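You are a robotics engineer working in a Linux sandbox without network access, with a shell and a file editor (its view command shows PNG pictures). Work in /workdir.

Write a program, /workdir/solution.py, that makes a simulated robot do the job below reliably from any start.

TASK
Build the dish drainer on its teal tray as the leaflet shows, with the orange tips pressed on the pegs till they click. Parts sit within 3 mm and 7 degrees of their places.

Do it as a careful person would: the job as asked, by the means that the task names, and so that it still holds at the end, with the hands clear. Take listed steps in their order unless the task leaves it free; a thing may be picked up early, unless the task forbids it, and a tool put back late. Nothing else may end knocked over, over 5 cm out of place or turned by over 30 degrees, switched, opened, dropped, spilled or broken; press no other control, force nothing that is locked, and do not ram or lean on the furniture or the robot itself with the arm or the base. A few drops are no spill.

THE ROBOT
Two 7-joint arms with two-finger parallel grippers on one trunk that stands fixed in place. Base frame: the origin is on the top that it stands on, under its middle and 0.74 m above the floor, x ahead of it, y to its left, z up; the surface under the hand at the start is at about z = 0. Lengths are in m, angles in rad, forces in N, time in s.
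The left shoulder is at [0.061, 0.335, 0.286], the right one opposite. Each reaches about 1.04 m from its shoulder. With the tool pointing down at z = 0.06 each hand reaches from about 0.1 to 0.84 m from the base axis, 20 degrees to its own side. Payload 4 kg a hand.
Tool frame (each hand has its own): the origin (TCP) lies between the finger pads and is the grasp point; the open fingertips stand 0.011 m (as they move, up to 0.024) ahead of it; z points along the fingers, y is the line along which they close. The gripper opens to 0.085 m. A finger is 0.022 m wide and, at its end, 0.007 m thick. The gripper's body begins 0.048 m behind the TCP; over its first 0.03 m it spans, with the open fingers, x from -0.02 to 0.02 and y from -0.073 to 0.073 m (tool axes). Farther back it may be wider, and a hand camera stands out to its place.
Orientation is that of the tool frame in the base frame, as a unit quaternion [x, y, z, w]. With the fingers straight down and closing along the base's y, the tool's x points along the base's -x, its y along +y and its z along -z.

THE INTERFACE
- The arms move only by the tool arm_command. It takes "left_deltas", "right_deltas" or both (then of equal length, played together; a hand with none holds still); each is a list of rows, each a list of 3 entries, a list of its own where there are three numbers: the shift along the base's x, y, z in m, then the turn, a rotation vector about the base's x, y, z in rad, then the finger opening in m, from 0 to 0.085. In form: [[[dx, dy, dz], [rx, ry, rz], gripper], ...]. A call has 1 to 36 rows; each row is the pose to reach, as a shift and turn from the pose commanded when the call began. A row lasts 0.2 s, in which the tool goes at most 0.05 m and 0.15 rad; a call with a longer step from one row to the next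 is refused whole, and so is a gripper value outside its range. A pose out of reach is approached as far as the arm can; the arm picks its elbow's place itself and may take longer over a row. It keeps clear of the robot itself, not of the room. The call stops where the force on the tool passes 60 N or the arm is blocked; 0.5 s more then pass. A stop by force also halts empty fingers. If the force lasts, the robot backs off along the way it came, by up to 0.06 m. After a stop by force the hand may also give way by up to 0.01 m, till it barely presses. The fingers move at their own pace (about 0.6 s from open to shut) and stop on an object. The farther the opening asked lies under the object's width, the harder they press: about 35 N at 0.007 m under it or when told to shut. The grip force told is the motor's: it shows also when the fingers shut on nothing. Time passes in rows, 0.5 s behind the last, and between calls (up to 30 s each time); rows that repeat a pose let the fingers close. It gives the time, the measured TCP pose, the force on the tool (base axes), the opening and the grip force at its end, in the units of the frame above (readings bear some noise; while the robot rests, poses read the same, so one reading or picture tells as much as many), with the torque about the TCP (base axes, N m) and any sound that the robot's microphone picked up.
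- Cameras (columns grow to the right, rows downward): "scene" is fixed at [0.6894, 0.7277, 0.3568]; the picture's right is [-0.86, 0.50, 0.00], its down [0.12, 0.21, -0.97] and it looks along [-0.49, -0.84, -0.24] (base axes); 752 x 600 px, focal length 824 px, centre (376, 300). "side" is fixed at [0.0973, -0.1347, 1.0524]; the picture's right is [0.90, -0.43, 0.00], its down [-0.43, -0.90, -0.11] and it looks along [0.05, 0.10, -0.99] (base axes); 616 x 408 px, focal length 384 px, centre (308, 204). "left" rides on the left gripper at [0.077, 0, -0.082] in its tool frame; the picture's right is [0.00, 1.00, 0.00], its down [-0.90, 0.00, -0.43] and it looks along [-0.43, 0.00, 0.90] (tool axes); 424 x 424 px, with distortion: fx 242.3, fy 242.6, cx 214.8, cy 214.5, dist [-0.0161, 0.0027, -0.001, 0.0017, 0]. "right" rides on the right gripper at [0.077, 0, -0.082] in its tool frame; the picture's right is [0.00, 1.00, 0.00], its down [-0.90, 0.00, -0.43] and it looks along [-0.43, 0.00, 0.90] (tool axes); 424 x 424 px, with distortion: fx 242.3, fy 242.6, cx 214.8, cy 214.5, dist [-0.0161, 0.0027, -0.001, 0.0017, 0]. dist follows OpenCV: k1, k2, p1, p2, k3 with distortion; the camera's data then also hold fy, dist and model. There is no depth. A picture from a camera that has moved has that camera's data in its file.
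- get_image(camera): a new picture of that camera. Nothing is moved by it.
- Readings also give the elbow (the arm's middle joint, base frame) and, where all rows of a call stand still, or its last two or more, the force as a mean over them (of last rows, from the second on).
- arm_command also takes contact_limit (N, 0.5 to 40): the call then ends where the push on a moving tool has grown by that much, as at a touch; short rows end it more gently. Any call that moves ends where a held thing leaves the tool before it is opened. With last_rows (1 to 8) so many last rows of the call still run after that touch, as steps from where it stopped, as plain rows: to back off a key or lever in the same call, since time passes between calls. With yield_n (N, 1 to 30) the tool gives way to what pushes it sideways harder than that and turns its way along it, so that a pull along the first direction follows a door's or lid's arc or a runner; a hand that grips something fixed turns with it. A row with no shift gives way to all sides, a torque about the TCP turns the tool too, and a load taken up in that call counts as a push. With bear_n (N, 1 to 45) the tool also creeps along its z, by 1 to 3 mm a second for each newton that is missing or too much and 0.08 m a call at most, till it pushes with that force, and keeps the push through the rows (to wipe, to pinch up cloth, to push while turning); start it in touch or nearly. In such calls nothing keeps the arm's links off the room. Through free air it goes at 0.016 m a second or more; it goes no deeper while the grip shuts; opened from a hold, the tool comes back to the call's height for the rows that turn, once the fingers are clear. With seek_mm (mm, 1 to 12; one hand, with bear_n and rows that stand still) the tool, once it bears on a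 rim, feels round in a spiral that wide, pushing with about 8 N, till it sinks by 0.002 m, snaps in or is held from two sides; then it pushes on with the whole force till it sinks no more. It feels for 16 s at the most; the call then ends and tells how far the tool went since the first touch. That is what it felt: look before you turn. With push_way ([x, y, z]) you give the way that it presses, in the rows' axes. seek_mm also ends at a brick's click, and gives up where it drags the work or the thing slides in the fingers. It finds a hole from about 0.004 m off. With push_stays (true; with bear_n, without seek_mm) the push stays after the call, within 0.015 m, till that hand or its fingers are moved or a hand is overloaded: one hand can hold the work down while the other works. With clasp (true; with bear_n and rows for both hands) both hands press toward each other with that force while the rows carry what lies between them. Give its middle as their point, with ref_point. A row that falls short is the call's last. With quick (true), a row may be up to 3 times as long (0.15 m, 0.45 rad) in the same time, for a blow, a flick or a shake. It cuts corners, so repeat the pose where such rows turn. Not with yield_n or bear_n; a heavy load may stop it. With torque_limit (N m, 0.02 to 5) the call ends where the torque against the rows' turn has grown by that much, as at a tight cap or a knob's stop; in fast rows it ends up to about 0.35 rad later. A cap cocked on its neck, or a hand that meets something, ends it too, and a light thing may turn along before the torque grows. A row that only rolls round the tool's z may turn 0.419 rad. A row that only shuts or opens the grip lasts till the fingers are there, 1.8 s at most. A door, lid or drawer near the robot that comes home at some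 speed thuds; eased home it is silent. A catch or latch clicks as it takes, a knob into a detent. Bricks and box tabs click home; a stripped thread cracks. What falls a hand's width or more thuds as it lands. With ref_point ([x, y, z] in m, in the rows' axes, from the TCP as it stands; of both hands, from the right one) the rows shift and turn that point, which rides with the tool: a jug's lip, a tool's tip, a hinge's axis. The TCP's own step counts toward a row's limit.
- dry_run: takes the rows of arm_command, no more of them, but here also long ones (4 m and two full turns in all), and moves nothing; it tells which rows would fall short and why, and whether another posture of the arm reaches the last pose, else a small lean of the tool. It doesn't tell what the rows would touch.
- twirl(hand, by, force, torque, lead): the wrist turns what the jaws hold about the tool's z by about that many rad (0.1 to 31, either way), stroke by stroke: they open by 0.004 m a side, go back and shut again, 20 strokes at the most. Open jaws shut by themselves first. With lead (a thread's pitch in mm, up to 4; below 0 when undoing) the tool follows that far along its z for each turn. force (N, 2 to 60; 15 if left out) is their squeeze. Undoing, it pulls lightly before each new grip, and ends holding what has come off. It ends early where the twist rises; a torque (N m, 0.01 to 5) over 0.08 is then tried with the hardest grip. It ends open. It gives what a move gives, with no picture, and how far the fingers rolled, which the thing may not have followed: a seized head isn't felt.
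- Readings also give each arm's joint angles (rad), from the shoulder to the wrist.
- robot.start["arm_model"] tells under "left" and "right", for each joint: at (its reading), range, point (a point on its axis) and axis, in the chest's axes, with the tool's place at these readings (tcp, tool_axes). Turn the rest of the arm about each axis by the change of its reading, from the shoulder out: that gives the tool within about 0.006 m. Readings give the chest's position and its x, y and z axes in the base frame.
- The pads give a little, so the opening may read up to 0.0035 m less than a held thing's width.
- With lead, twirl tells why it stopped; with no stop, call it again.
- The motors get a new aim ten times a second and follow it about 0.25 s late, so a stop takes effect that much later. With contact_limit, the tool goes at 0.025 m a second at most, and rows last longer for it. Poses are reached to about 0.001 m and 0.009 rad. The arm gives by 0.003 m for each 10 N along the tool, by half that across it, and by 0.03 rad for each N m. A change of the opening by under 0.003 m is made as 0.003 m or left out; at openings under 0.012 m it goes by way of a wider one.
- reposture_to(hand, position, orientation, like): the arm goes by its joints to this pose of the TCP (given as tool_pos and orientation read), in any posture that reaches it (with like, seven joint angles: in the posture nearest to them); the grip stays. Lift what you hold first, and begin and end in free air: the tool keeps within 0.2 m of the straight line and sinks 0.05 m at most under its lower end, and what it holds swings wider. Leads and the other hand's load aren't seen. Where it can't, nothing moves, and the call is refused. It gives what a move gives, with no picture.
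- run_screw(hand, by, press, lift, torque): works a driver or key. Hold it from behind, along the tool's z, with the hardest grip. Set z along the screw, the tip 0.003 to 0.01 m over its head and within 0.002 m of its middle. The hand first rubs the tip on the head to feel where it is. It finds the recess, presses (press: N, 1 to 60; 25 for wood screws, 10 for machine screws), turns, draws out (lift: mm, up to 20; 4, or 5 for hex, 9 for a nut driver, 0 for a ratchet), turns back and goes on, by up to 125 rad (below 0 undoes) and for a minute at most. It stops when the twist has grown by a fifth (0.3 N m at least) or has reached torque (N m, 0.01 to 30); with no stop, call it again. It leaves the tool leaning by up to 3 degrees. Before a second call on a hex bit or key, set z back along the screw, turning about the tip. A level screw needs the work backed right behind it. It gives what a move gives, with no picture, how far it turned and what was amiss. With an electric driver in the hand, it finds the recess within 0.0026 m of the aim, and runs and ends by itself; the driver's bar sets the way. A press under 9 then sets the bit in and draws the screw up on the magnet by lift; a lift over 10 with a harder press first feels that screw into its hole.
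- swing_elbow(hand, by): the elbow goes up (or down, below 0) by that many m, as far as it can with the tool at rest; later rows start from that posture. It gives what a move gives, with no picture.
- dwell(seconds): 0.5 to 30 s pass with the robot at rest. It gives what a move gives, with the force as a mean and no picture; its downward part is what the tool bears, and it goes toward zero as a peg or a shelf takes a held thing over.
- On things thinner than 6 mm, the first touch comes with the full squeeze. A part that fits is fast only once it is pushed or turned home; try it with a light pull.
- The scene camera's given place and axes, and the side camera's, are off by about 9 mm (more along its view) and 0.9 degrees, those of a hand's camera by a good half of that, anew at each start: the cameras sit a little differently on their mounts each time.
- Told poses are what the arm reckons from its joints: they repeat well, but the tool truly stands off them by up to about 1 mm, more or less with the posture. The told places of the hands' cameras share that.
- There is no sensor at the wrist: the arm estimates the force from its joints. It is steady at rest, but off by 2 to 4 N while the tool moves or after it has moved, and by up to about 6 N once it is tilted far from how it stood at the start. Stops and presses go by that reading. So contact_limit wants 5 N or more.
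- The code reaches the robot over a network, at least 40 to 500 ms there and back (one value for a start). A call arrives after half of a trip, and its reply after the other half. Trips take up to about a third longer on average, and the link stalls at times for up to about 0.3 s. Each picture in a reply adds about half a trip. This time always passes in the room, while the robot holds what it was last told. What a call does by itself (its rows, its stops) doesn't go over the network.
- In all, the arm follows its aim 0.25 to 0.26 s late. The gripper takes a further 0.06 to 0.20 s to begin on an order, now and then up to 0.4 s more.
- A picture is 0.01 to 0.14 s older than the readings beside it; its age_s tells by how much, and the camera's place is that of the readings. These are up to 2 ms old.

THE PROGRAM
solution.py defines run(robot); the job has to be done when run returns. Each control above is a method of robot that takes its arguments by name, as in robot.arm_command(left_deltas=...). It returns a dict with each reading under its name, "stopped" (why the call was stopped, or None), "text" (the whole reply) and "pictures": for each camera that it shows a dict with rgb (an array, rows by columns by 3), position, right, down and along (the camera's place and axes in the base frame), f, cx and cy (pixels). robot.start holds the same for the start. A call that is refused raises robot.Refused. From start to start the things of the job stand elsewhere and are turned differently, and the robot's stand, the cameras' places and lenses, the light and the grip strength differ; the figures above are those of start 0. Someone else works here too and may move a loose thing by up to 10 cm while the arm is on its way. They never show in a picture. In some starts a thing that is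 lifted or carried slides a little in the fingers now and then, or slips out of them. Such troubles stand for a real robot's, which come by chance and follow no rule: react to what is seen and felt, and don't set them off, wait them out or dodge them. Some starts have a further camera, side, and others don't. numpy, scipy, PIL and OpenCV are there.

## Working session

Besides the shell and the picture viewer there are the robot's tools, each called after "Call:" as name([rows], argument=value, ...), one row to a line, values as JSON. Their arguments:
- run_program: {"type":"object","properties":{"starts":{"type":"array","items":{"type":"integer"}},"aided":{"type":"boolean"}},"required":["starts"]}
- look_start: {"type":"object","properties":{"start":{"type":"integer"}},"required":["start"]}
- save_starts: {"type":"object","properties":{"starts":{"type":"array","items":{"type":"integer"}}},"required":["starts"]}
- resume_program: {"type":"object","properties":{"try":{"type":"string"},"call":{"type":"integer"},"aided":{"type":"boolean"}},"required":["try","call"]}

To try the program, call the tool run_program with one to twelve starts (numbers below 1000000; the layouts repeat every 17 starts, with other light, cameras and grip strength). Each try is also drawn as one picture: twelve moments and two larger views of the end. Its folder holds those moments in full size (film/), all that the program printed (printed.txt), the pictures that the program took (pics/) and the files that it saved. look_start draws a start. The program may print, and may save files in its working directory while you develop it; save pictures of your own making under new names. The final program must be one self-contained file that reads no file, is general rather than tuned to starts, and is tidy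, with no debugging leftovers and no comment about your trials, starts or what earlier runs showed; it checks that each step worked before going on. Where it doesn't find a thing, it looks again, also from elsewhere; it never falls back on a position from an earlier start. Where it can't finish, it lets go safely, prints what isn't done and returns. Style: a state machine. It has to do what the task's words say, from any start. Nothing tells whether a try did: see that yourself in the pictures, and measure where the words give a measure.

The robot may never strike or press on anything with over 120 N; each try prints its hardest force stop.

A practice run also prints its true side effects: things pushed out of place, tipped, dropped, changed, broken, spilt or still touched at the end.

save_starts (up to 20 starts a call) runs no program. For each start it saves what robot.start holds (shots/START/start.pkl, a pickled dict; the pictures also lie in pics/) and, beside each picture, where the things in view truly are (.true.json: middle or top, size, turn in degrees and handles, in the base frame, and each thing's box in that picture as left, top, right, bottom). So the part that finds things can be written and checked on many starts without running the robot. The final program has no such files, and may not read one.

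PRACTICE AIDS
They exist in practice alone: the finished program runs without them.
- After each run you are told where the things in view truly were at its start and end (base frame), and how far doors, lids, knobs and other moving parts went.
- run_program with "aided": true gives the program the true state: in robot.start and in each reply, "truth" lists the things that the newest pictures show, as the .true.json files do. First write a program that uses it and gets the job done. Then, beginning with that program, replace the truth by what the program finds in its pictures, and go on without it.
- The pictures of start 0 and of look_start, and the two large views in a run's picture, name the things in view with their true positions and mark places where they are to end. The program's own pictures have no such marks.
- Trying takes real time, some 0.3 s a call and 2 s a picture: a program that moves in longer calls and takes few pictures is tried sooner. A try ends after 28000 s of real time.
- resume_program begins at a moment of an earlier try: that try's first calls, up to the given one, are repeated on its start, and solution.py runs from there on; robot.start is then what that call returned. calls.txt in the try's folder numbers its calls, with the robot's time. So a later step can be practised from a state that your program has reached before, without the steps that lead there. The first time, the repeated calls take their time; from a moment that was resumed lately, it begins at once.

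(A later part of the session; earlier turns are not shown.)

```bash
cd /workdir; cat src/d_vision.py src/f_rig.py
```

```text
# ---------------------------------------------------------------- pictures

POLARITY = {TEAL: 2 * unit(np.array([-1.0, 0.7, 0.3])), DARK: unit(np.array([-1.0, -1.0, -1.0]))}
PIXEL_ERROR = 1.0
CHANCE = 0.25
WORKSPACE = ((-0.1, 0.76), (-0.72, 0.72))


def ramp(value, zero, one):
    return np.clip((value - zero) / (one - zero), 0, 1)


def pick(image, pixels):
    """The image's values at subpixel places."""
    flat = pixels.reshape(-1, pixels.shape[-2], 2).astype(np.float32)
    values = cv2.remap(image, flat, None, cv2.INTER_LINEAR, borderMode=cv2.BORDER_REPLICATE)
    return values.reshape(pixels.shape[:-1] + image.shape[2:])


def colour_maps(image):
    """For each pixel, how well it suits each colour of the kit, judged against the table's wood."""
    logs = np.log(image + 6)
    tone = np.dstack([logs[..., 0] - logs[..., 1], logs[..., 2] - logs[..., 1], logs.mean(-1)])
    wooden = (tone[..., 0] > 0.05) & (tone[..., 1] < -0.12) & (tone[..., 1] > -0.9) & (tone[..., 2] > 3.8)
    table = np.median(tone[wooden], 0) if wooden.sum() > 500 else np.array([0.25, -0.35, 4.8])
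    red, blue, light = np.moveaxis(tone - table, -1, 0)
    maps = {
        TEAL: ramp(red, -0.25, -0.5),
        PALE: ramp(red, -0.6, -0.45) * ramp(red, 0.2, 0.08) * ramp(blue, -0.7, -0.4) * ramp(light, -1.2, -0.7),
        GREY: ramp(red, -0.6, -0.45) * ramp(red, 0.05, -0.08) * ramp(blue, -0.1, 0.08) * ramp(light, 0.3, 0),
        PAPER: ramp(red, -0.6, -0.45) * ramp(red, 0.03, -0.06) * ramp(light, -0.5, -0.2),
        ORANGE: ramp(red, 0.15, 0.35),
        YELLOW: ramp(blue, -0.3, -0.6) * ramp(red, 0.4, 0.25),
        WOOD: ramp(np.abs(red), 0.35, 0.2) * ramp(np.abs(blue), 0.55, 0.35) * ramp(light, -1.8, -1.3),
        DARK: ramp(light, -0.3, -0.8),
    }
    return np.array([maps[colour] for colour in sorted(maps)], np.float32), math.exp(table[2])


@dataclass
class Mount:
    """How a hand's camera differs from what the robot tells: shift, turn and focal length."""
    error: np.ndarray = field(default_factory=lambda: np.zeros(7))


class View:
    """One undistorted picture with its camera and the hand that shows in it."""

    def __init__(self, picture, mount, width):
        axes = Rotation.from_matrix(np.c_[picture["right"], picture["down"], picture["along"]]).as_matrix()
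        self.told, self.mount = frame(picture["position"], axes), mount
        self.focal = np.array([picture["f"], picture.get("fy", picture["f"])])
        self.centre = np.array([picture["cx"], picture["cy"]]) - 0.5
        self.tool = self.told @ inverse(CAMERA_ON_TOOL)
        self.hand = hand_solids(round(max(width, 0) / MM)).at(self.tool)
        rgb = np.asarray(picture["rgb"], np.float32)
        self.size = np.array(rgb.shape[1::-1])
        lens = frame([0, 0, 0], np.r_[np.c_[np.diag(self.focal), self.centre], [[0, 0, 1]]])[:3, :3]
        places = cv2.initUndistortRectifyMap(lens, np.array(picture.get("dist", np.zeros(5)), float), None, lens,
                                             rgb.shape[1::-1], cv2.CV_32FC1)
        rgb = np.maximum(cv2.remap(rgb, *places, cv2.INTER_CUBIC, borderMode=cv2.BORDER_REPLICATE), 0)
        soft = cv2.GaussianBlur(rgb, (0, 0), 0.8)
        self.colours, brightness = colour_maps(soft)
        self.sharp, self.soft = cv2.GaussianBlur(rgb, (0, 0), 0.5) / brightness, soft / brightness

    def camera(self, error=None):
        error = self.mount.error if error is None else error
        return self.told @ nudged(np.eye(4), error[:6])

    def project(self, pose, points, error=None):
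        """Pixels of points of a thing at a pose, or at each of a stack of poses."""
        error = self.mount.error if error is None else error
        seen = moved(inverse(self.camera(error)) @ pose, points)
        return seen[..., :2] / np.maximum(seen[..., 2:], 0.01) * self.focal * (1 + error[6]) + self.centre

    def inside(self, pixels, border=4):
        return ((pixels > border) & (pixels < self.size - 1 - border)).all(-1)

    def on_level(self, pixels, height):
        """Where the rays of these pixels meet a level plane."""
        camera = self.camera()
        flat = (pixels - self.centre) / (self.focal * (1 + self.mount.error[6]))
        rays = np.c_[flat, np.ones(len(flat))] @ camera[:3, :3].T
        return camera[:3, 3] + rays * (height - camera[2, 3]) / np.minimum(rays[:, 2:], -1e-3)

    def suits(self, colours, pixels):
        """How well the picture suits the colour of each sample (last axis) at these pixels."""
        stacked = np.clip(pixels, 0, self.size - 1) + np.c_[0 * colours, colours * self.size[1]]
        return pick(self.colours.reshape(-1, self.size[0]), stacked)


# ---------------------------------------------------------------- finding shapes in pictures

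@dataclass
class Trace:
    """The edge samples of a shape that show in a view, with their outward normals in the picture."""
    view: View
    points: np.ndarray
    normals: np.ndarray
    colours: np.ndarray
    weights: np.ndarray
    lengths: np.ndarray
    leniency: float  # what an edge of the wrong colour still counts; the fingers shade what they hold

    def suits(self, pixels):
        return self.leniency + (1 - self.leniency) * self.view.suits(self.colours, pixels)


def trace(view, shape, pose, others, thinning=1):
    rows = shape.edges[::thinning]
    eye = (inverse(pose) @ view.camera())[:3, 3]
    sight = unit(rows[:, :3] - eye)
    across = np.cross(rows[:, 3:6], sight)
    foreshortening = np.linalg.norm(across, axis=1)
    across, inward = unit(across), rows[:, 6:9]
    lean = (across * inward).sum(1)
    out = np.where(lean[:, None] > 0, -across, across)
    points = rows[:, :3] + rows[:, 9:10] * out
    in_outline = np.abs(lean) >= 0.7 * np.linalg.norm(inward, axis=1)
    pixels = view.project(pose, points)
    keep = (in_outline | (rows[:, 11] > 0)) & (foreshortening > 0.08) & view.inside(pixels)
    keep[keep] = ~shape.solids.grown(-0.4 * MM).hide(eye, points[keep])
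    from_hand = view.hand.distance(moved(pose, rows[::8, :3] + rows[::8, 9:10] * out[::8])).min(initial=1.0)
    blockers = view.hand.grown(-MM if from_hand < 8 * MM else MM) + others
    keep[keep] = ~blockers.hide(view.camera()[:3, 3], moved(pose, points[keep]))
    points, pixels = points[keep], pixels[keep]
    along = view.project(pose, points + MM * rows[keep, 3:6]) - pixels
    normals = unit(along[:, ::-1] * [1, -1])
    normals *= np.sign((normals * (view.project(pose, points + MM * out[keep]) - pixels)).sum(1))[:, None]
    lengths, worth = np.linalg.norm(along, axis=1), np.where(in_outline[keep] | (rows[keep, 10] == DARK), 1, 0.6)
    return Trace(view, points, normals, rows[keep, 10].astype(int), np.minimum(lengths, 1) * worth, lengths * worth,
                 0.6 if from_hand < 3 * MM else 0.15)


def strength(step, colours):
    """The size of a colour step from outside to inside, with its sign where that is known."""
    size = np.sqrt((step ** 2).sum(-1))
    for colour, way in POLARITY.items():
        size = np.where(colours == colour, np.maximum(step @ way, 0), size)
    return size


def support(traces, poses, slack):
    """For each pose, the share of the edges that have their contrast within `slack` pixels."""
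    total, weight = np.zeros(len(poses)), 10.0
    for t in traces:
        if len(t.points):
            pixels = t.view.project(poses, t.points)
            inner, outer = pixels - slack * t.normals, pixels + slack * t.normals
            step = strength(pick(t.view.soft, inner) - pick(t.view.soft, outer), t.colours) ** 2
            total += (step / (step + 0.22 ** 2) * t.suits(inner) * t.view.inside(pixels, 0)) @ t.weights
            weight += t.weights.sum()
    return total / weight


def measure(t, pose, reach):
    """Where each edge truly lies along its normal, and how clear it is (0 to 1)."""
    pixels = t.view.project(pose, t.points)
    offsets = np.arange(-reach - 1, reach + 1.01, 0.5)
    places = pixels + offsets[:, None, None] * t.normals
    sideways = t.normals[:, ::-1] * [1, -1] * np.where(t.colours == DARK, 0.3, 0.9)[:, None]
    profile = sum(pick(t.view.sharp, places + k * sideways) for k in (-1, 0, 1)) / 3
    step = strength(profile[:-2] - profile[2:], t.colours)
    before, peak, after = step[:-2], step[1:-1], step[2:]
    suits = t.suits(places[2:-2] - np.where(t.colours == TEAL, 2.5, 1.5)[:, None] * t.normals)
    merit = peak * suits * ((peak >= before) & (peak >= after))
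    best = np.argmax(merit * np.exp(-(offsets[2:-2, None] / reach) ** 2), 0), np.arange(len(pixels))
    bend = np.maximum(2 * peak[best] - before[best] - after[best], 1e-6)
    offset = offsets[2:-2][best[0]] + np.clip(0.25 * (after[best] - before[best]) / bend, -0.25, 0.25)
    clear = peak[best] ** 2 / (peak[best] ** 2 + 0.07 ** 2) * suits[best] * (merit[best] > 0)
    return pixels + offset[:, None] * t.normals, clear


def solve(misses, start, spread, weights, tolerance):
    """Robust least squares for parameters whose prior is 0 +- spread."""
    values = start.copy()
    for _ in range(4):
        miss = misses(values)
        slope = np.stack([misses(values + 0.01 * spread * way) - miss for way in np.eye(len(values))], 1) / 0.01
        trust = weights / (1 + (miss / tolerance) ** 2) / PIXEL_ERROR ** 2
        information = slope.T @ (trust[:, None] * slope) + np.eye(len(values))
        values = values - spread * np.linalg.solve(information, slope.T @ (trust * miss) + values / spread)
    return values


@dataclass
class Fit:
    pose: np.ndarray
    quality: float  # the share of the edges in view that lie where they should
    shown: float  # how much edge is in view
    evidence: float = 0.0  # the length of edge that is found beyond what chance would give


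def spread_of(shift_mm, turn_deg):
    return np.r_[np.multiply(shift_mm, MM * np.ones(3)), np.multiply(turn_deg, DEG * np.ones(3))]


def fit(shape, pose, views, others, spread, pivot=None):
    """The pose near `pose` that suits the views; `spread` is its doubt about the `pivot` frame."""
    pivot = pose if pivot is None else pivot
    from_pivot = inverse(pivot) @ pose
    others = others.near(pose[:3, 3], 0.35)
    random = np.random.default_rng(0)

    def posed(step):
        return pivot @ nudged(np.eye(4), step) @ from_pivot

    def roughed(step, rounds):
        for scale, slack in rounds:
            steps = step + np.r_[np.zeros((1, 6)), random.normal(size=(400, 6))] * scale * spread
            traces = [trace(view, shape, posed(step), others, 2) for view in views]
            step = steps[np.argmax(support(traces, posed(steps), slack) - 0.004 * ((steps / spread) ** 2).sum(1))]
        return step

    def refined(step):
        for reach in (3, 2, 2):
            traces = [t for t in (trace(view, shape, posed(step), others) for view in views) if len(t.points)]
            if not traces:
                return -np.inf, Fit(pose, 0.0, 0.0)
            found = [measure(t, posed(step), reach) for t in traces]
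            clear = np.concatenate([c * t.weights for t, (_, c) in zip(traces, found)])

            def misses(values):
                at = posed(values)
                return np.concatenate([((t.view.project(at, t.points) - places) * t.normals).sum(1)
                                       for t, (places, _) in zip(traces, found)])

            step = solve(misses, step, spread, clear, reach / 3)
        weights, lengths = np.concatenate([(t.weights, t.lengths) for t in traces], 1)
        hits = np.concatenate([c for _, c in found]) * np.exp(-(misses(step) / 1.2) ** 2)
        result = Fit(posed(step), hits @ weights / (weights.sum() + 5), weights.sum(), (hits - CHANCE) @ lengths)
        return result.evidence - 0.004 * lengths.sum() * ((step / spread) ** 2).sum(), result

    schedules = ([], [(0.6, 2.2), (0.25, 1.6)], [(1.2, 3.0), (0.5, 2.2), (0.2, 1.6)], [(1.6, 3.0), (0.6, 2.2), (0.2, 1.6)])
    return max((refined(roughed(np.zeros(6), rounds)) for rounds in schedules), key=lambda pair: pair[0])[1]


def patches(views, others, colour, height, size, count):
    """Places on a level plane where the views agree on a patch of a colour, about `size` across."""
    if not views:
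        return []
    cell = min(size / 4, 15 * MM)
    xs, ys = np.arange(*WORKSPACE[0], cell), np.arange(*WORKSPACE[1], cell)
    points = np.c_[(*grid(xs, ys), np.full(len(xs) * len(ys), height))]
    pixels = [view.project(np.eye(4), points).reshape(len(xs), len(ys), 2) for view in views]
    seen = np.array([view.inside(places).ravel() for view, places in zip(views, pixels)])
    values = seen * [pick(view.colours[colour], places).ravel() for view, places in zip(views, pixels)]
    coloured = values.max(0) > 0.5
    for view, shows in zip(views, seen):
        for batch in np.array_split(np.flatnonzero(shows & coloured), 4):
            shows[batch] = ~(view.hand.grown(2 * MM) + others).hide(view.camera()[:3, 3], points[batch])
    level = ((values * seen).sum(0) / (seen.sum(0) + 0.3)).reshape(len(xs), len(ys)) ** 2
    level = cv2.GaussianBlur(level, (0, 0), size / cell / 4) - cv2.GaussianBlur(level, (0, 0), size / cell)
    peaks = np.flatnonzero((level >= cv2.dilate(level, np.ones((5, 5)))) & (level > 0.015))
    return points[peaks[np.argsort(-level.ravel()[peaks])][:count]]


def best_views(views, shape, pose, others, count):
    shown = np.array([trace(view, shape, pose, others, 4).weights.sum() for view in views])
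    return [views[i] for i in np.argsort(-shown)[:count] if shown[i] > 0]


def search(shape, guesses, radius, views, others, spread, count):
    """Up to `count` different fits, best first, of a shape that lies within `radius` of a guessed pose.

    The guesses come as one stack of poses for each place.
    """
    stride = max(3 * MM, radius / 9)
    offsets = np.arange(-radius, radius + MM, stride)
    shifts, thinning, ranked = shift(*grid(offsets, offsets)), 1 + len(shape.edges) // 200, []
    for stack in guesses:
        near = others.near(stack[0, :3, 3], 0.3)
        clear = best_views(views, shape, stack[0], near, 4)
        for guess in stack:
            traces = [trace(view, shape, guess, near, thinning) for view in clear[:3]]
            merit = support(traces, shifts @ guess, 1.3 + stride / (4 * MM))
            ranked.append((merit.max(), shifts[np.argmax(merit)] @ guess, clear))
    tried, fits, middle = [], [], shape.edges[None, :, :3].mean(1)
    for _, pose, clear in sorted(ranked, key=lambda entry: -entry[0]):
        if len(tried) < count and all(gap(pose, other)[0] > 15 * MM or gap(pose, other)[1] > 0.3 for other in tried):
            tried.append(pose)
            fits.append(fit(shape, pose, clear, others, spread, frame(moved(pose, middle)[0], np.eye(3))))
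    return sorted(fits, key=lambda found: -found.quality)


def calibrate(shape, pose, views):
    """Sets the views' common mount from a shape that lies flat on the table; gives the shape's pose."""
    mount, nothing, pose = views[0].mount, Solids(), levelled(pose)
    poses = [fit(shape, pose, [view], nothing, spread_of((9, 9, 7), (1, 1, 2.5))).pose for view in views]
    spread = np.r_[spread_of(5, 0.6), 0.008, 0.03, 0.03, 0.2]
    values = np.r_[mount.error, np.zeros(3)]

    def posed(values):
        return pose @ shift(*values[7:9]) @ turn("z", values[9])

    for tolerance in (10, 2, 0.7, 0.7):
        traces = [trace(view, shape, own, nothing) for view, own in zip(views, poses)]
        found = [measure(t, own, 2) for t, own in zip(traces, poses)]

        def misses(values):
            return np.concatenate([((t.view.project(posed(values), t.points, values[:7]) - places) * t.normals).sum(1)
                                   for t, (places, _) in zip(traces, found)])

        clear = np.concatenate([c * t.weights for t, (_, c) in zip(traces, found)])
        values = solve(misses, values, spread, 0.2 * clear, tolerance)
        if tolerance <= 2:
            mount.error, poses = values[:7], [posed(values)] * len(views)
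    return Fit(posed(values), clear @ np.exp(-(misses(values) / 1.2) ** 2) / sum(t.weights.sum() for t in traces), 1.0)


# ---------------------------------------------------------------- the robot

class Rig:
    """The robot's controls and readings, in terms of poses."""

    def __init__(self, robot):
        self.robot, self.reading, self.heard = robot, robot.start, []
        self.mounts = {hand: Mount() for hand in HANDS}
        self.openings = dict.fromkeys(HANDS, 0.085)

    def note(self, reply):
        self.reading = reply
        self.heard.append(str(reply.get("heard") or ""))

    @property
    def clock(self):
        return self.reading["clock"]

    def tool(self, hand):
        return frame(self.reading[f"{hand}_tool_pos"], Rotation.from_quat(self.reading[f"{hand}_orientation"]).as_matrix())

    def width(self, hand):
        return self.reading[f"{hand}_width"]

    def force(self, hand):
        return np.array(self.reading[f"{hand}_force"])

    def arm(self, hand):
        """The solids of an arm as it stands, with its hand."""
        tool, elbow, links = self.tool(hand), np.array(self.reading[f"{hand}_elbow"]), Shape("arm", PALE)
        for joint in (SHOULDER[hand], tool[:3, 3] - WRIST_TO_TOOL * tool[:3, 2]):
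            links.rod(joint / MM, elbow / MM, 50, outline=False)
        return links.solids + (hand_solids(round(max(self.width(hand), 0) / MM)) + CAMERA_SOLIDS).at(tool)

    def rows(self, hand, poses):
        steps = [difference(pose, self.tool(hand)) for pose in poses]
        return {f"{hand}_deltas": [[step[:3].tolist(), step[3:].tolist(), float(self.openings[hand])] for step in steps]}

    def play(self, hand, poses, **options):
        """Runs through the poses; tells whether the tool got to the last one."""
        for first in range(0, len(poses), 20):
            batch = poses[first:first + 20]
            self.note(self.robot.arm_command(**self.rows(hand, batch), **options))
            distance, angle = gap(self.tool(hand), batch[-1])
            if self.reading["stopped"] or distance > 6 * MM or angle > 0.05:
                return False
        return True

    def line(self, hand, goal, stride=0.04, **options):
        return self.play(hand, straight(self.tool(hand), goal, stride) + [goal], **options)

    def jaws(self, hand, opening):
        self.openings[hand] = opening
        self.play(hand, [self.tool(hand)] * 2)

    def unload(self, hand):
        """Takes back the push with which the arm bears down."""
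        push = self.force(hand)[2]
        if push > 4:
            self.line(hand, shift(z=0.3 * MM * (push - 2)) @ self.tool(hand))

    def reposture(self, hand, goal):
        self.note(self.robot.reposture_to(
            hand=hand, position=goal[:3, 3].tolist(), orientation=Rotation.from_matrix(goal[:3, :3]).as_quat().tolist(),
            like=[float(angle) for angle in joint_angles(hand, posture_for(hand, goal))]))

    def look(self, hand):
        reply = self.robot.get_image(camera=hand)
        self.heard.append(str(reply.get("heard") or ""))
        return View(reply["pictures"][hand], self.mounts[hand], self.width(hand))
```

```bash
cd /workdir; cat src/e_plan.py
```

```text
# ---------------------------------------------------------------- things, and what the leaflet asks for

@dataclass(frozen=True)
class Grip:
    """A way to pinch a part (mm, degrees): the point, the yaws of the jaws and the width there."""
    point: tuple
    yaws: tuple
    width: float
    lines: str  # the part's axes that lie flat on the pads: one for a rod, two for a face
    bites: tuple  # how far the fingertips may reach past the point, best first
    cost: float = 0.0
    shallow: tuple = ()  # from the side, how little the fingers' corners may reach past it, to spare the table

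    @property
    def firm(self):
        """Whether the pads lie on faces, so that the part can't roll between them."""
        return len(self.lines) > 1

    def pinch(self, grasp):
        """The frame on the part, at the point, with its y across the pads and its z as upright as that allows."""
        across = unit(grasp[:3, 1] * [axis not in self.lines for axis in "xyz"])
        forward = unit(np.cross(across, [0, 0, 1]))
        return frame(np.multiply(self.point, MM), np.c_[forward, across, np.cross(forward, across)])

    def settled(self, grasp):
        """The nearest tool pose on the part in which the pads lie flat on it."""
        pinch = self.pinch(grasp)
        local = inverse(pinch) @ grasp
        local = frame([0, 0, 0], Rotation.align_vectors([[0, 1, 0]], [local[:3, 1]])[0].as_matrix()) @ local
        return pinch @ shift(y=-local[1, 3]) @ local

    def play(self, sliding):
        """How much the part may shift and turn between the pads, in the frame of the pinch."""
        roll, spin = {"y": (3, 0.5), "z": (0.3, 3)}.get(self.lines, (0.5, 1))
        return spread_of((1.2, 0.4, 5 if sliding else 1), (roll * (1 + sliding), 7 if sliding else 1.5, spin))


@dataclass(frozen=True)
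class Kind:
    """How a shape is looked for and handled (mm, degrees)."""
    mark: tuple  # the middle of a patch that shows from above
    colour: int
    patch: float  # how wide that patch is
    doubt: float  # how far from the mark it may seem to lie
    sure: float  # from this quality on, a fit that was searched for counts
    turns: int  # in so many equal turns about its z the shape looks the same
    depth: float = 0.0  # how deep it goes into its seat
    rests: tuple = ()  # how it may lie on the table: axis, degrees, and the cost of leaving it so
    grips: tuple = ()


ALL_ROUND = tuple(range(0, 360, 15))
KINDS = {
    TRAY: Kind((0, 0, 18), TEAL, 200, 72, 0.25, 1),
    HOOP_STAND: Kind((0, 0, 94), GREY, 20, 70, 0.36, 2),
    PEG_STAND: Kind((0, 66, 92), YELLOW, 25, 15, 0.33, 1),
    HOOP: Kind((0, 0, 84.5), GREY, 20, 18, 0.4, 2, 16, (("y", 88, 0), ("y", -88, 0), ("z", 0, 30)), (
        Grip((0, 0, 84.5), (90, 270), 13, "y", (12, 8, 4)),
        *(Grip((0, side * 40, z), ALL_ROUND, 8, "z", (6,), cost, (3, 1.8)) for side in (-1, 1) for z, cost in ((58, 4), (25, 6))))),
    CUP: Kind((0, 0, 70), GREY, 70, 24, 0.48, 2, 12,
              (("z", 0, 0), ("y", 90, 3), ("y", -90, 3), ("x", 90, 3), ("x", -90, 3), ("x", 180, math.inf)), (
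        *(Grip((0, 0, z), (90, 270), 54, "yz", (12,), cost) for z, cost in ((62, 0), (45, 2), (22, 3))),
        *(Grip((0, 0, z), (0, 180), 68, "xz", (12,), cost) for z, cost in ((62, 0.3), (45, 2.3), (22, 3.3))))),
    DIVIDER: Kind((0, 0, 60), YELLOW, 40, 24, 0.45, 2, 74, (("x", 87, 0), ("x", -87, 0), ("z", 0, 30)), (
        Grip((0, 0, 86), (0, 180), 12, "xz", (7,)), Grip((0, 0, 86), (90, 270), 28, "yz", (6,), 3, (3.5,)),
        Grip((0, 0, 40), (90, 270), 46.6, "z", (6,), 6, (2,)))),
    PEG: Kind((0, 0, 52), WOOD, 20, 24, 0.43, 24, 20, (("y", 90, 0), ("z", 0, 8)), tuple(
        Grip((0, 0, z), ALL_ROUND, 12, "z", (12, 6), cost, (3.8,)) for z, cost in ((82, 0), (55, 3), (20, 4)))),
    TIP: Kind((0, 0, 9), ORANGE, 19, 6, 0.4, 24, 10.5, (("z", 0, 0), ("y", 90, 3), ("y", 180, math.inf)), (
        Grip((0, 0, 8), ALL_ROUND, 19, "z", (5.5, 4, 2.5, 1, -0.5, -2), 0, (5,)),)),
}


@dataclass(eq=False)
class Body:
    """A thing on the table. On a host it has a seat there, and moves along with it."""
    shape: Shape
    pose: np.ndarray
    host: "Body" = None
    seat: np.ndarray = None
    not_at: tuple = ()  # points at which it seemed to be, but the jaws shut on nothing


@dataclass(eq=False)
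class Slot:
    """Where a part belongs: its seat on the part in another slot."""
    name: str
    shape: Shape
    base: "Slot" = None
    seat: np.ndarray = None
    part: Body = None
    setbacks: int = 0

    @property
    def depth(self):
        return KINDS[self.shape].depth * MM


def leaflet_slots():
    """The leaflet's steps in their order, the tray first."""
    tray = Slot("tray", TRAY)
    hoops = [Slot(f"hoop {i + 1}", HOOP, tray, shift(x * MM, 0, 14 * MM)) for i, x in enumerate(HOOP_SOCKETS)]
    cup = Slot("cutlery cup", CUP, tray, shift(RECESS[0] * MM, RECESS[1] * MM, 14 * MM))
    divider = Slot("divider", DIVIDER, cup, shift(z=4 * MM))
    pegs = [Slot(f"peg {i + 1}", PEG, tray, shift(x * MM, y * MM, 14 * MM)) for i, (x, y) in enumerate(PEG_SOCKETS)]
    tips = [Slot(f"tip {i + 1}", TIP, peg, shift(z=94.5 * MM)) for i, peg in enumerate(pegs)]
    return [tray, *hoops, cup, divider, *pegs, *tips]


def fixed_solids():
    """The robot's own camera post and the feet of its arms."""
    robot = Shape("robot", DARK)
    robot.rod((0, 0, 0), (0, 0, 90), 48)
    robot.block((-80, -28, 70), (72, 28, 125))
    robot.rod((0, 0, 100), (-150, 0, 800), 25)
    for side in (-1, 1):
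        robot.rod((60, side * 330, 0), (60, side * 330, 350), 55)
    return robot.solids


ROBOT_SOLIDS = fixed_solids()


# ---------------------------------------------------------------- planning

CRUISE = 0.14  # what travels stays over this height, above every part
TAKING_PLAY, LEAVING_PLAY = 14 * MM, 9 * MM  # the jaws open this much wider than a part
LEANS = np.radians([0, 8, 16, 23, 30, 37, 45, 53, 60, 68, *range(75, 300, 15), *range(-60, 0, 10)])


@functools.lru_cache(maxsize=None)
def hand_skin(opening_mm):
    return (hand_solids(opening_mm) + CAMERA_SOLIDS).skin(7 * MM)


def clearance(points, poses, obstacles):
    """The least distance from the obstacles of points that ride through the poses."""
    least = 1.0
    for pose in poses:
        world = moved(pose, points)
        low = world[world[:, 2] < 0.13]
        near = obstacles.near(pose[:3, 3], 0.3)
        tall = near.poses[:, 2, 3] + near.halves.max(1) > 0.125
        least = min(least, Solids(near.poses[tall], near.halves[tall], near.rounds[tall]).distance(world).min(),
                    near.near(pose[:3, 3], 0.16).distance(low).min(initial=1.0))
    return least


def lifted(pose, points, level=CRUISE):
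    """The pose raised till the points that ride on it are all over a level."""
    return shift(z=max(0.0, level - moved(pose, points)[:, 2].min())) @ pose


def route(hand, start, goal, points, obstacles, lowest=CRUISE):
    """Row poses up, across (by a detour if need be) and down that keep the riding points clear, or None."""
    random = np.random.default_rng(0)
    for detour, level in zip(*grid([0, 0.25, 0.25, 0.5, 0.5, 0.5], np.arange(lowest, 0.45, 0.04))):
        up, over = lifted(start, points, level), lifted(goal, points, level)
        midway = (posture_for(hand, up) + posture_for(hand, over)) / 2 + random.normal(size=6) * detour
        via = [tool_for(hand, np.clip(midway, POSTURE_LOW + 0.1, POSTURE_HIGH - 0.1))] if detour else []
        across = [row for leg in itertools.pairwise([up, *via, over]) for row in sweep(hand, *leg)]
        enough = min(0.025, clearance(points, [up, over], obstacles)) - MM
        if clearance(points, across, obstacles) > enough and moved(np.array(across), points)[..., 2].min() > lowest - 0.008:
            return straight(start, up) + [up] + across + [over] + straight(over, goal)
    return None


def reach_cost(hand, tools):
    """How awkward the tool poses are for an arm; infinite where it can't take them."""
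    room, wrist = joint_room(hand, tools), tools[..., :2, 3] - WRIST_TO_TOOL * tools[..., :2, 2]
    beyond = np.maximum(tools[..., 1, 3] * (-1 if hand == "left" else 1) - 0.1, 0)
    crossed = (np.linalg.norm(wrist - SHOULDER[OTHER[hand]][:2], axis=-1) < 0.2) | ((beyond > 0) & (wrist[..., 0] < 0.08))
    return np.where((room < 0) | crossed, np.inf, 6 * np.maximum(0.14 - room, 0) + 10 * beyond)


def room_cost(tool, opening, width, obstacles):
    """How tight it is for the hand to come straight down to a pose and work its jaws there."""
    wide, shut = hand_skin(round(opening / MM)), hand_skin(round(width / MM))
    if moved(tool, shut)[:, 2].min() < 1.5 * MM:
        return np.inf
    gap_left = clearance(wide, shift(z=np.array([0, 0.015, 0.04, 0.09])) @ tool, obstacles)
    return np.inf if gap_left < 1.5 * MM else 2.5 * max(1 - gap_left / 0.012, 0) ** 2 + max(1 - gap_left / 0.03, 0) / 3


def blind_cost(shape, pose, grasp, obstacles):
    """How much of a part's foot is hidden from the hand's camera just before it goes into its seat."""
    over = shift(z=(KINDS[shape].depth + 3) * MM) @ pose
    feet = moved(over, shape.skin[shape.skin[:, 2] < MM])
    return 3 * obstacles.near(feet[0], 0.2).hide((over @ grasp @ CAMERA_ON_TOOL)[:3, 3], feet).mean()


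@dataclass
class Plan:
    """One part's way: the tool's pose on the part, and how the part is to end."""
    hand: str
    part: Body
    grip: Grip
    grasp: np.ndarray
    ending: np.ndarray  # its turn in the seat or, where it is only put aside, its pose on the table
    cost: float
    aside: bool
    jams: int = 0

    @property
    def width(self):
        return self.grip.width * MM

    def resembles(self, other):
        distance, angle = gap(self.grasp, other.grasp)
        return self.hand == other.hand and self.part is other.part and distance < 0.02 and angle < 0.45


@functools.lru_cache(maxsize=None)
def grasps_of(shape):
    """Every tool pose on a shape, with its grip and its cost."""
    rows = []
    for grip in KINDS[shape].grips:
        yaw, lean, bite = grid(np.radians(grip.yaws), LEANS, np.array(grip.bites) * MM)
        poses = (shift(*np.multiply(grip.point, MM)) @ turn("z", yaw) @ turn("y", -lean) @ TOOL_DOWN
                 @ shift(z=bite - fingertip(grip.width * MM)))
        line = np.eye(3)["xyz".index(grip.lines[-1])]
        across = poses[:, :3, 2] - np.outer(poses[:, :3, 2] @ line, line)
        reach = bite * np.linalg.norm(across, axis=1) + FINGER_HALF * np.abs(poses[:, :3, 2] @ line)
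        costs = grip.cost + (bite.max() - bite) * 80
        rows += itertools.compress(zip(poses, itertools.repeat(grip), costs), reach > 5 * MM)
        sideways = (np.linalg.norm(across, axis=1) > 0.3) & (bite == bite.min())
        for shallow in grip.shallow:
            drawn_back = shift(*(unit(across) * (shallow * MM - reach)[:, None]).T) @ poses
            rows += itertools.compress(zip(drawn_back, itertools.repeat(grip), costs + 2.5 / shallow), sideways)
    return [np.array(column) for column in zip(*rows)]


def working_cost(hand, tools):
    """How awkward it is to come down to these tool poses; the camera sees best when it leans down."""
    pitch, roll = np.arctan2(-tools[..., 2, 0], -tools[..., 2, 2]), np.abs(tools[..., 2, 1])
    cost = reach_cost(hand, tools) + reach_cost(hand, shift(z=0.12) @ tools) / 2 + np.maximum(0.8 * pitch, -3 * pitch)
    return np.where((np.abs(pitch) > 72 * DEG) | (roll > 0.6), np.inf, cost + 3 * roll)


def plans_for(part, seat, obstacles, hand_costs, held=None):
    """Ways to bring a part to a seat, or with no seat to a free place of the table, best first.

    With `held` (grasp, grip) the part is in the hand already.
    """
    grasps, grips, costs = (np.array([value]) for value in (*held, 0.0)) if held else grasps_of(part.shape)
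    if seat is None:
        endings, ending_costs = free_places(part, obstacles)
    else:
        endings, ending_costs = turn("z", np.linspace(0, 2 * math.pi, KINDS[part.shape].turns, endpoint=False)), 0
        costs = costs + 10 * np.maximum(np.arccos(np.clip(-grasps[:, 2, 2], -1, 1)) - 35 * DEG, 0)
    picks, targets, options, known = part.pose @ grasps, endings if seat is None else seat @ endings, [], {}
    for hand, hand_cost in hand_costs.items():
        taking = hand_cost + costs + (0 if held else working_cost(hand, picks))
        for g in np.flatnonzero(np.isfinite(taking)):
            puts = targets @ grasps[g]
            travel = np.abs(posture_for(hand, puts) - posture_for(hand, picks[g])).sum(-1)
            total = taking[g] + 0.06 * travel + working_cost(hand, puts) + ending_costs
            options += [(total[e], hand, g, e) for e in np.flatnonzero(np.isfinite(total))]

    def room(tool, grip, play):
        key = (np.round(tool, 4) + 0.0).tobytes()
        if key not in known:
            known[key] = room_cost(tool, grip.width * MM + play, grip.width * MM, obstacles)
        return known[key]

    waiting = []
    for cost, hand, g, e in sorted(options, key=lambda option: option[0]):
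        while waiting and waiting[0].cost <= cost:
            yield waiting.pop(0)
        cost += 0 if held else room(picks[g], grips[g], TAKING_PLAY)
        cost += room(targets[e] @ grasps[g], grips[g], LEAVING_PLAY) if np.isfinite(cost) else 0
        if np.isfinite(cost):
            cost += 0 if seat is None else blind_cost(part.shape, targets[e], grasps[g], obstacles)
            waiting.append(Plan(hand, part, grips[g], grasps[g], endings[e], cost, seat is None))
            waiting.sort(key=lambda plan: plan.cost)
    yield from waiting


def rests(shape):
    """The ways in which a shape rests on a level, with its middle over the origin, and what each costs."""
    for axis, degrees, cost in KINDS[shape].rests:
        pose = turn(axis, degrees * DEG) @ shift(*-shape.middle)
        yield shift(z=-moved(pose, shape.skin)[:, 2].min()) @ pose, cost


def free_places(part, obstacles):
    """Poses in which a part may be put on the clearest spots of the table, and their costs."""
    spots = np.c_[(*grid(np.arange(0.14, 0.5, 0.02), np.arange(-0.34, 0.35, 0.02), [0.0]),)]
    room = np.minimum(obstacles.distance(spots + [0, 0, 0.015]), 0.09) - 0.03 * np.linalg.norm(spots - part.pose[:3, 3], axis=1)
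    poses, costs = [], []
    for _ in range(4):
        spot = spots[np.argmax(room)]
        room[np.linalg.norm(spots - spot, axis=1) < 0.14] = -1
        for (rest, cost), yaw in itertools.product(rests(part.shape), np.radians(ALL_ROUND[::2])):
            poses.append(shift(*spot) @ turn("z", yaw) @ rest)
            costs.append(cost if clearance(part.shape.skin, poses[-1:], obstacles) > 6 * MM else np.inf)
    return np.array(poses), np.array(costs)


def way_round(part, seat, obstacles, asides):
    """Of plans that put a part aside, the one from which it is best brought to its seat; or None."""
    rated, fruitful = {}, 0
    for plan in asides:
        if plan.ending.tobytes() not in rated:
            onward = next(plans_for(Body(part.shape, plan.ending), seat, obstacles, dict.fromkeys(HANDS, 0)), None)
            rated[plan.ending.tobytes()] = dataclasses.replace(plan, cost=plan.cost + (onward.cost + 1 if onward else 40))
            fruitful += onward is not None
            if fruitful > 3 or len(rated) > 30:
                break
    return min(rated.values(), key=lambda plan: plan.cost, default=None)


def looking_at(target, distance, yaw, slant):
    """Tool poses whose camera sees a point from a distance, `slant` off the vertical, above the fingers."""
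    camera = (shift(*target) @ turn("z", yaw) @ turn("y", -slant) @ shift(z=distance) @ turn("y", -0.15)
              @ TOOL_DOWN @ turn("z", 90 * DEG))
    return camera @ inverse(CAMERA_ON_TOOL)


def viewpoints(hand, start, points, obstacles, target, distance, slants, count, lowest=CRUISE, along=(0, 0, 0)):
    """Up to `count` clear tool poses that see a point from different sides, in a short order.

    Those are preferred that look along the line given by `along`.
    """
    yaw, slant = grid(np.radians(ALL_ROUND), np.radians(slants))
    tools = looking_at(target, distance, yaw, slant)
    travel = np.abs(posture_for(hand, tools) - posture_for(hand, start)).sum(-1)
    costs = reach_cost(hand, tools) + 0.1 * travel - 3 * np.abs((tools @ CAMERA_ON_TOOL)[:, :3, 2] @ along)
    costs += 4 * obstacles.hide(np.array(target, float), (tools @ CAMERA_ON_TOOL)[:, :3, 3])
    costs[moved(tools, points)[..., 2].min(-1) < lowest] = np.inf
    chosen = []
    while len(chosen) < count and np.isfinite(costs.min()):
        best = np.argmin(costs)
        costs[best] = np.inf
        clear = clearance(points, tools[best][None], obstacles) > 0.03 and obstacles.distance(forearm(hand, tools[best])).min() > 0.09
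        if clear and route(hand, start, tools[best], points, obstacles, lowest - 0.01):
            chosen.append(tools[best])
            costs += 3 * np.exp(4 * (np.cos(yaw - yaw[best]) - 1)) + 0.2 * (slant == slant[best])
    chosen.sort(key=lambda tool: posture_for(hand, tool)[-1])
    rolls = [abs(posture_for(hand, tool)[-1] - posture_for(hand, start)[-1]) for tool in chosen]
    return chosen if not chosen or rolls[0] <= rolls[-1] else chosen[::-1]


def parking(hand):
    side = 1 if hand == "left" else -1
    return shift(0.24, side * 0.56, 0.35) @ turn("z", -side * 100 * DEG) @ TOOL_DOWN
```

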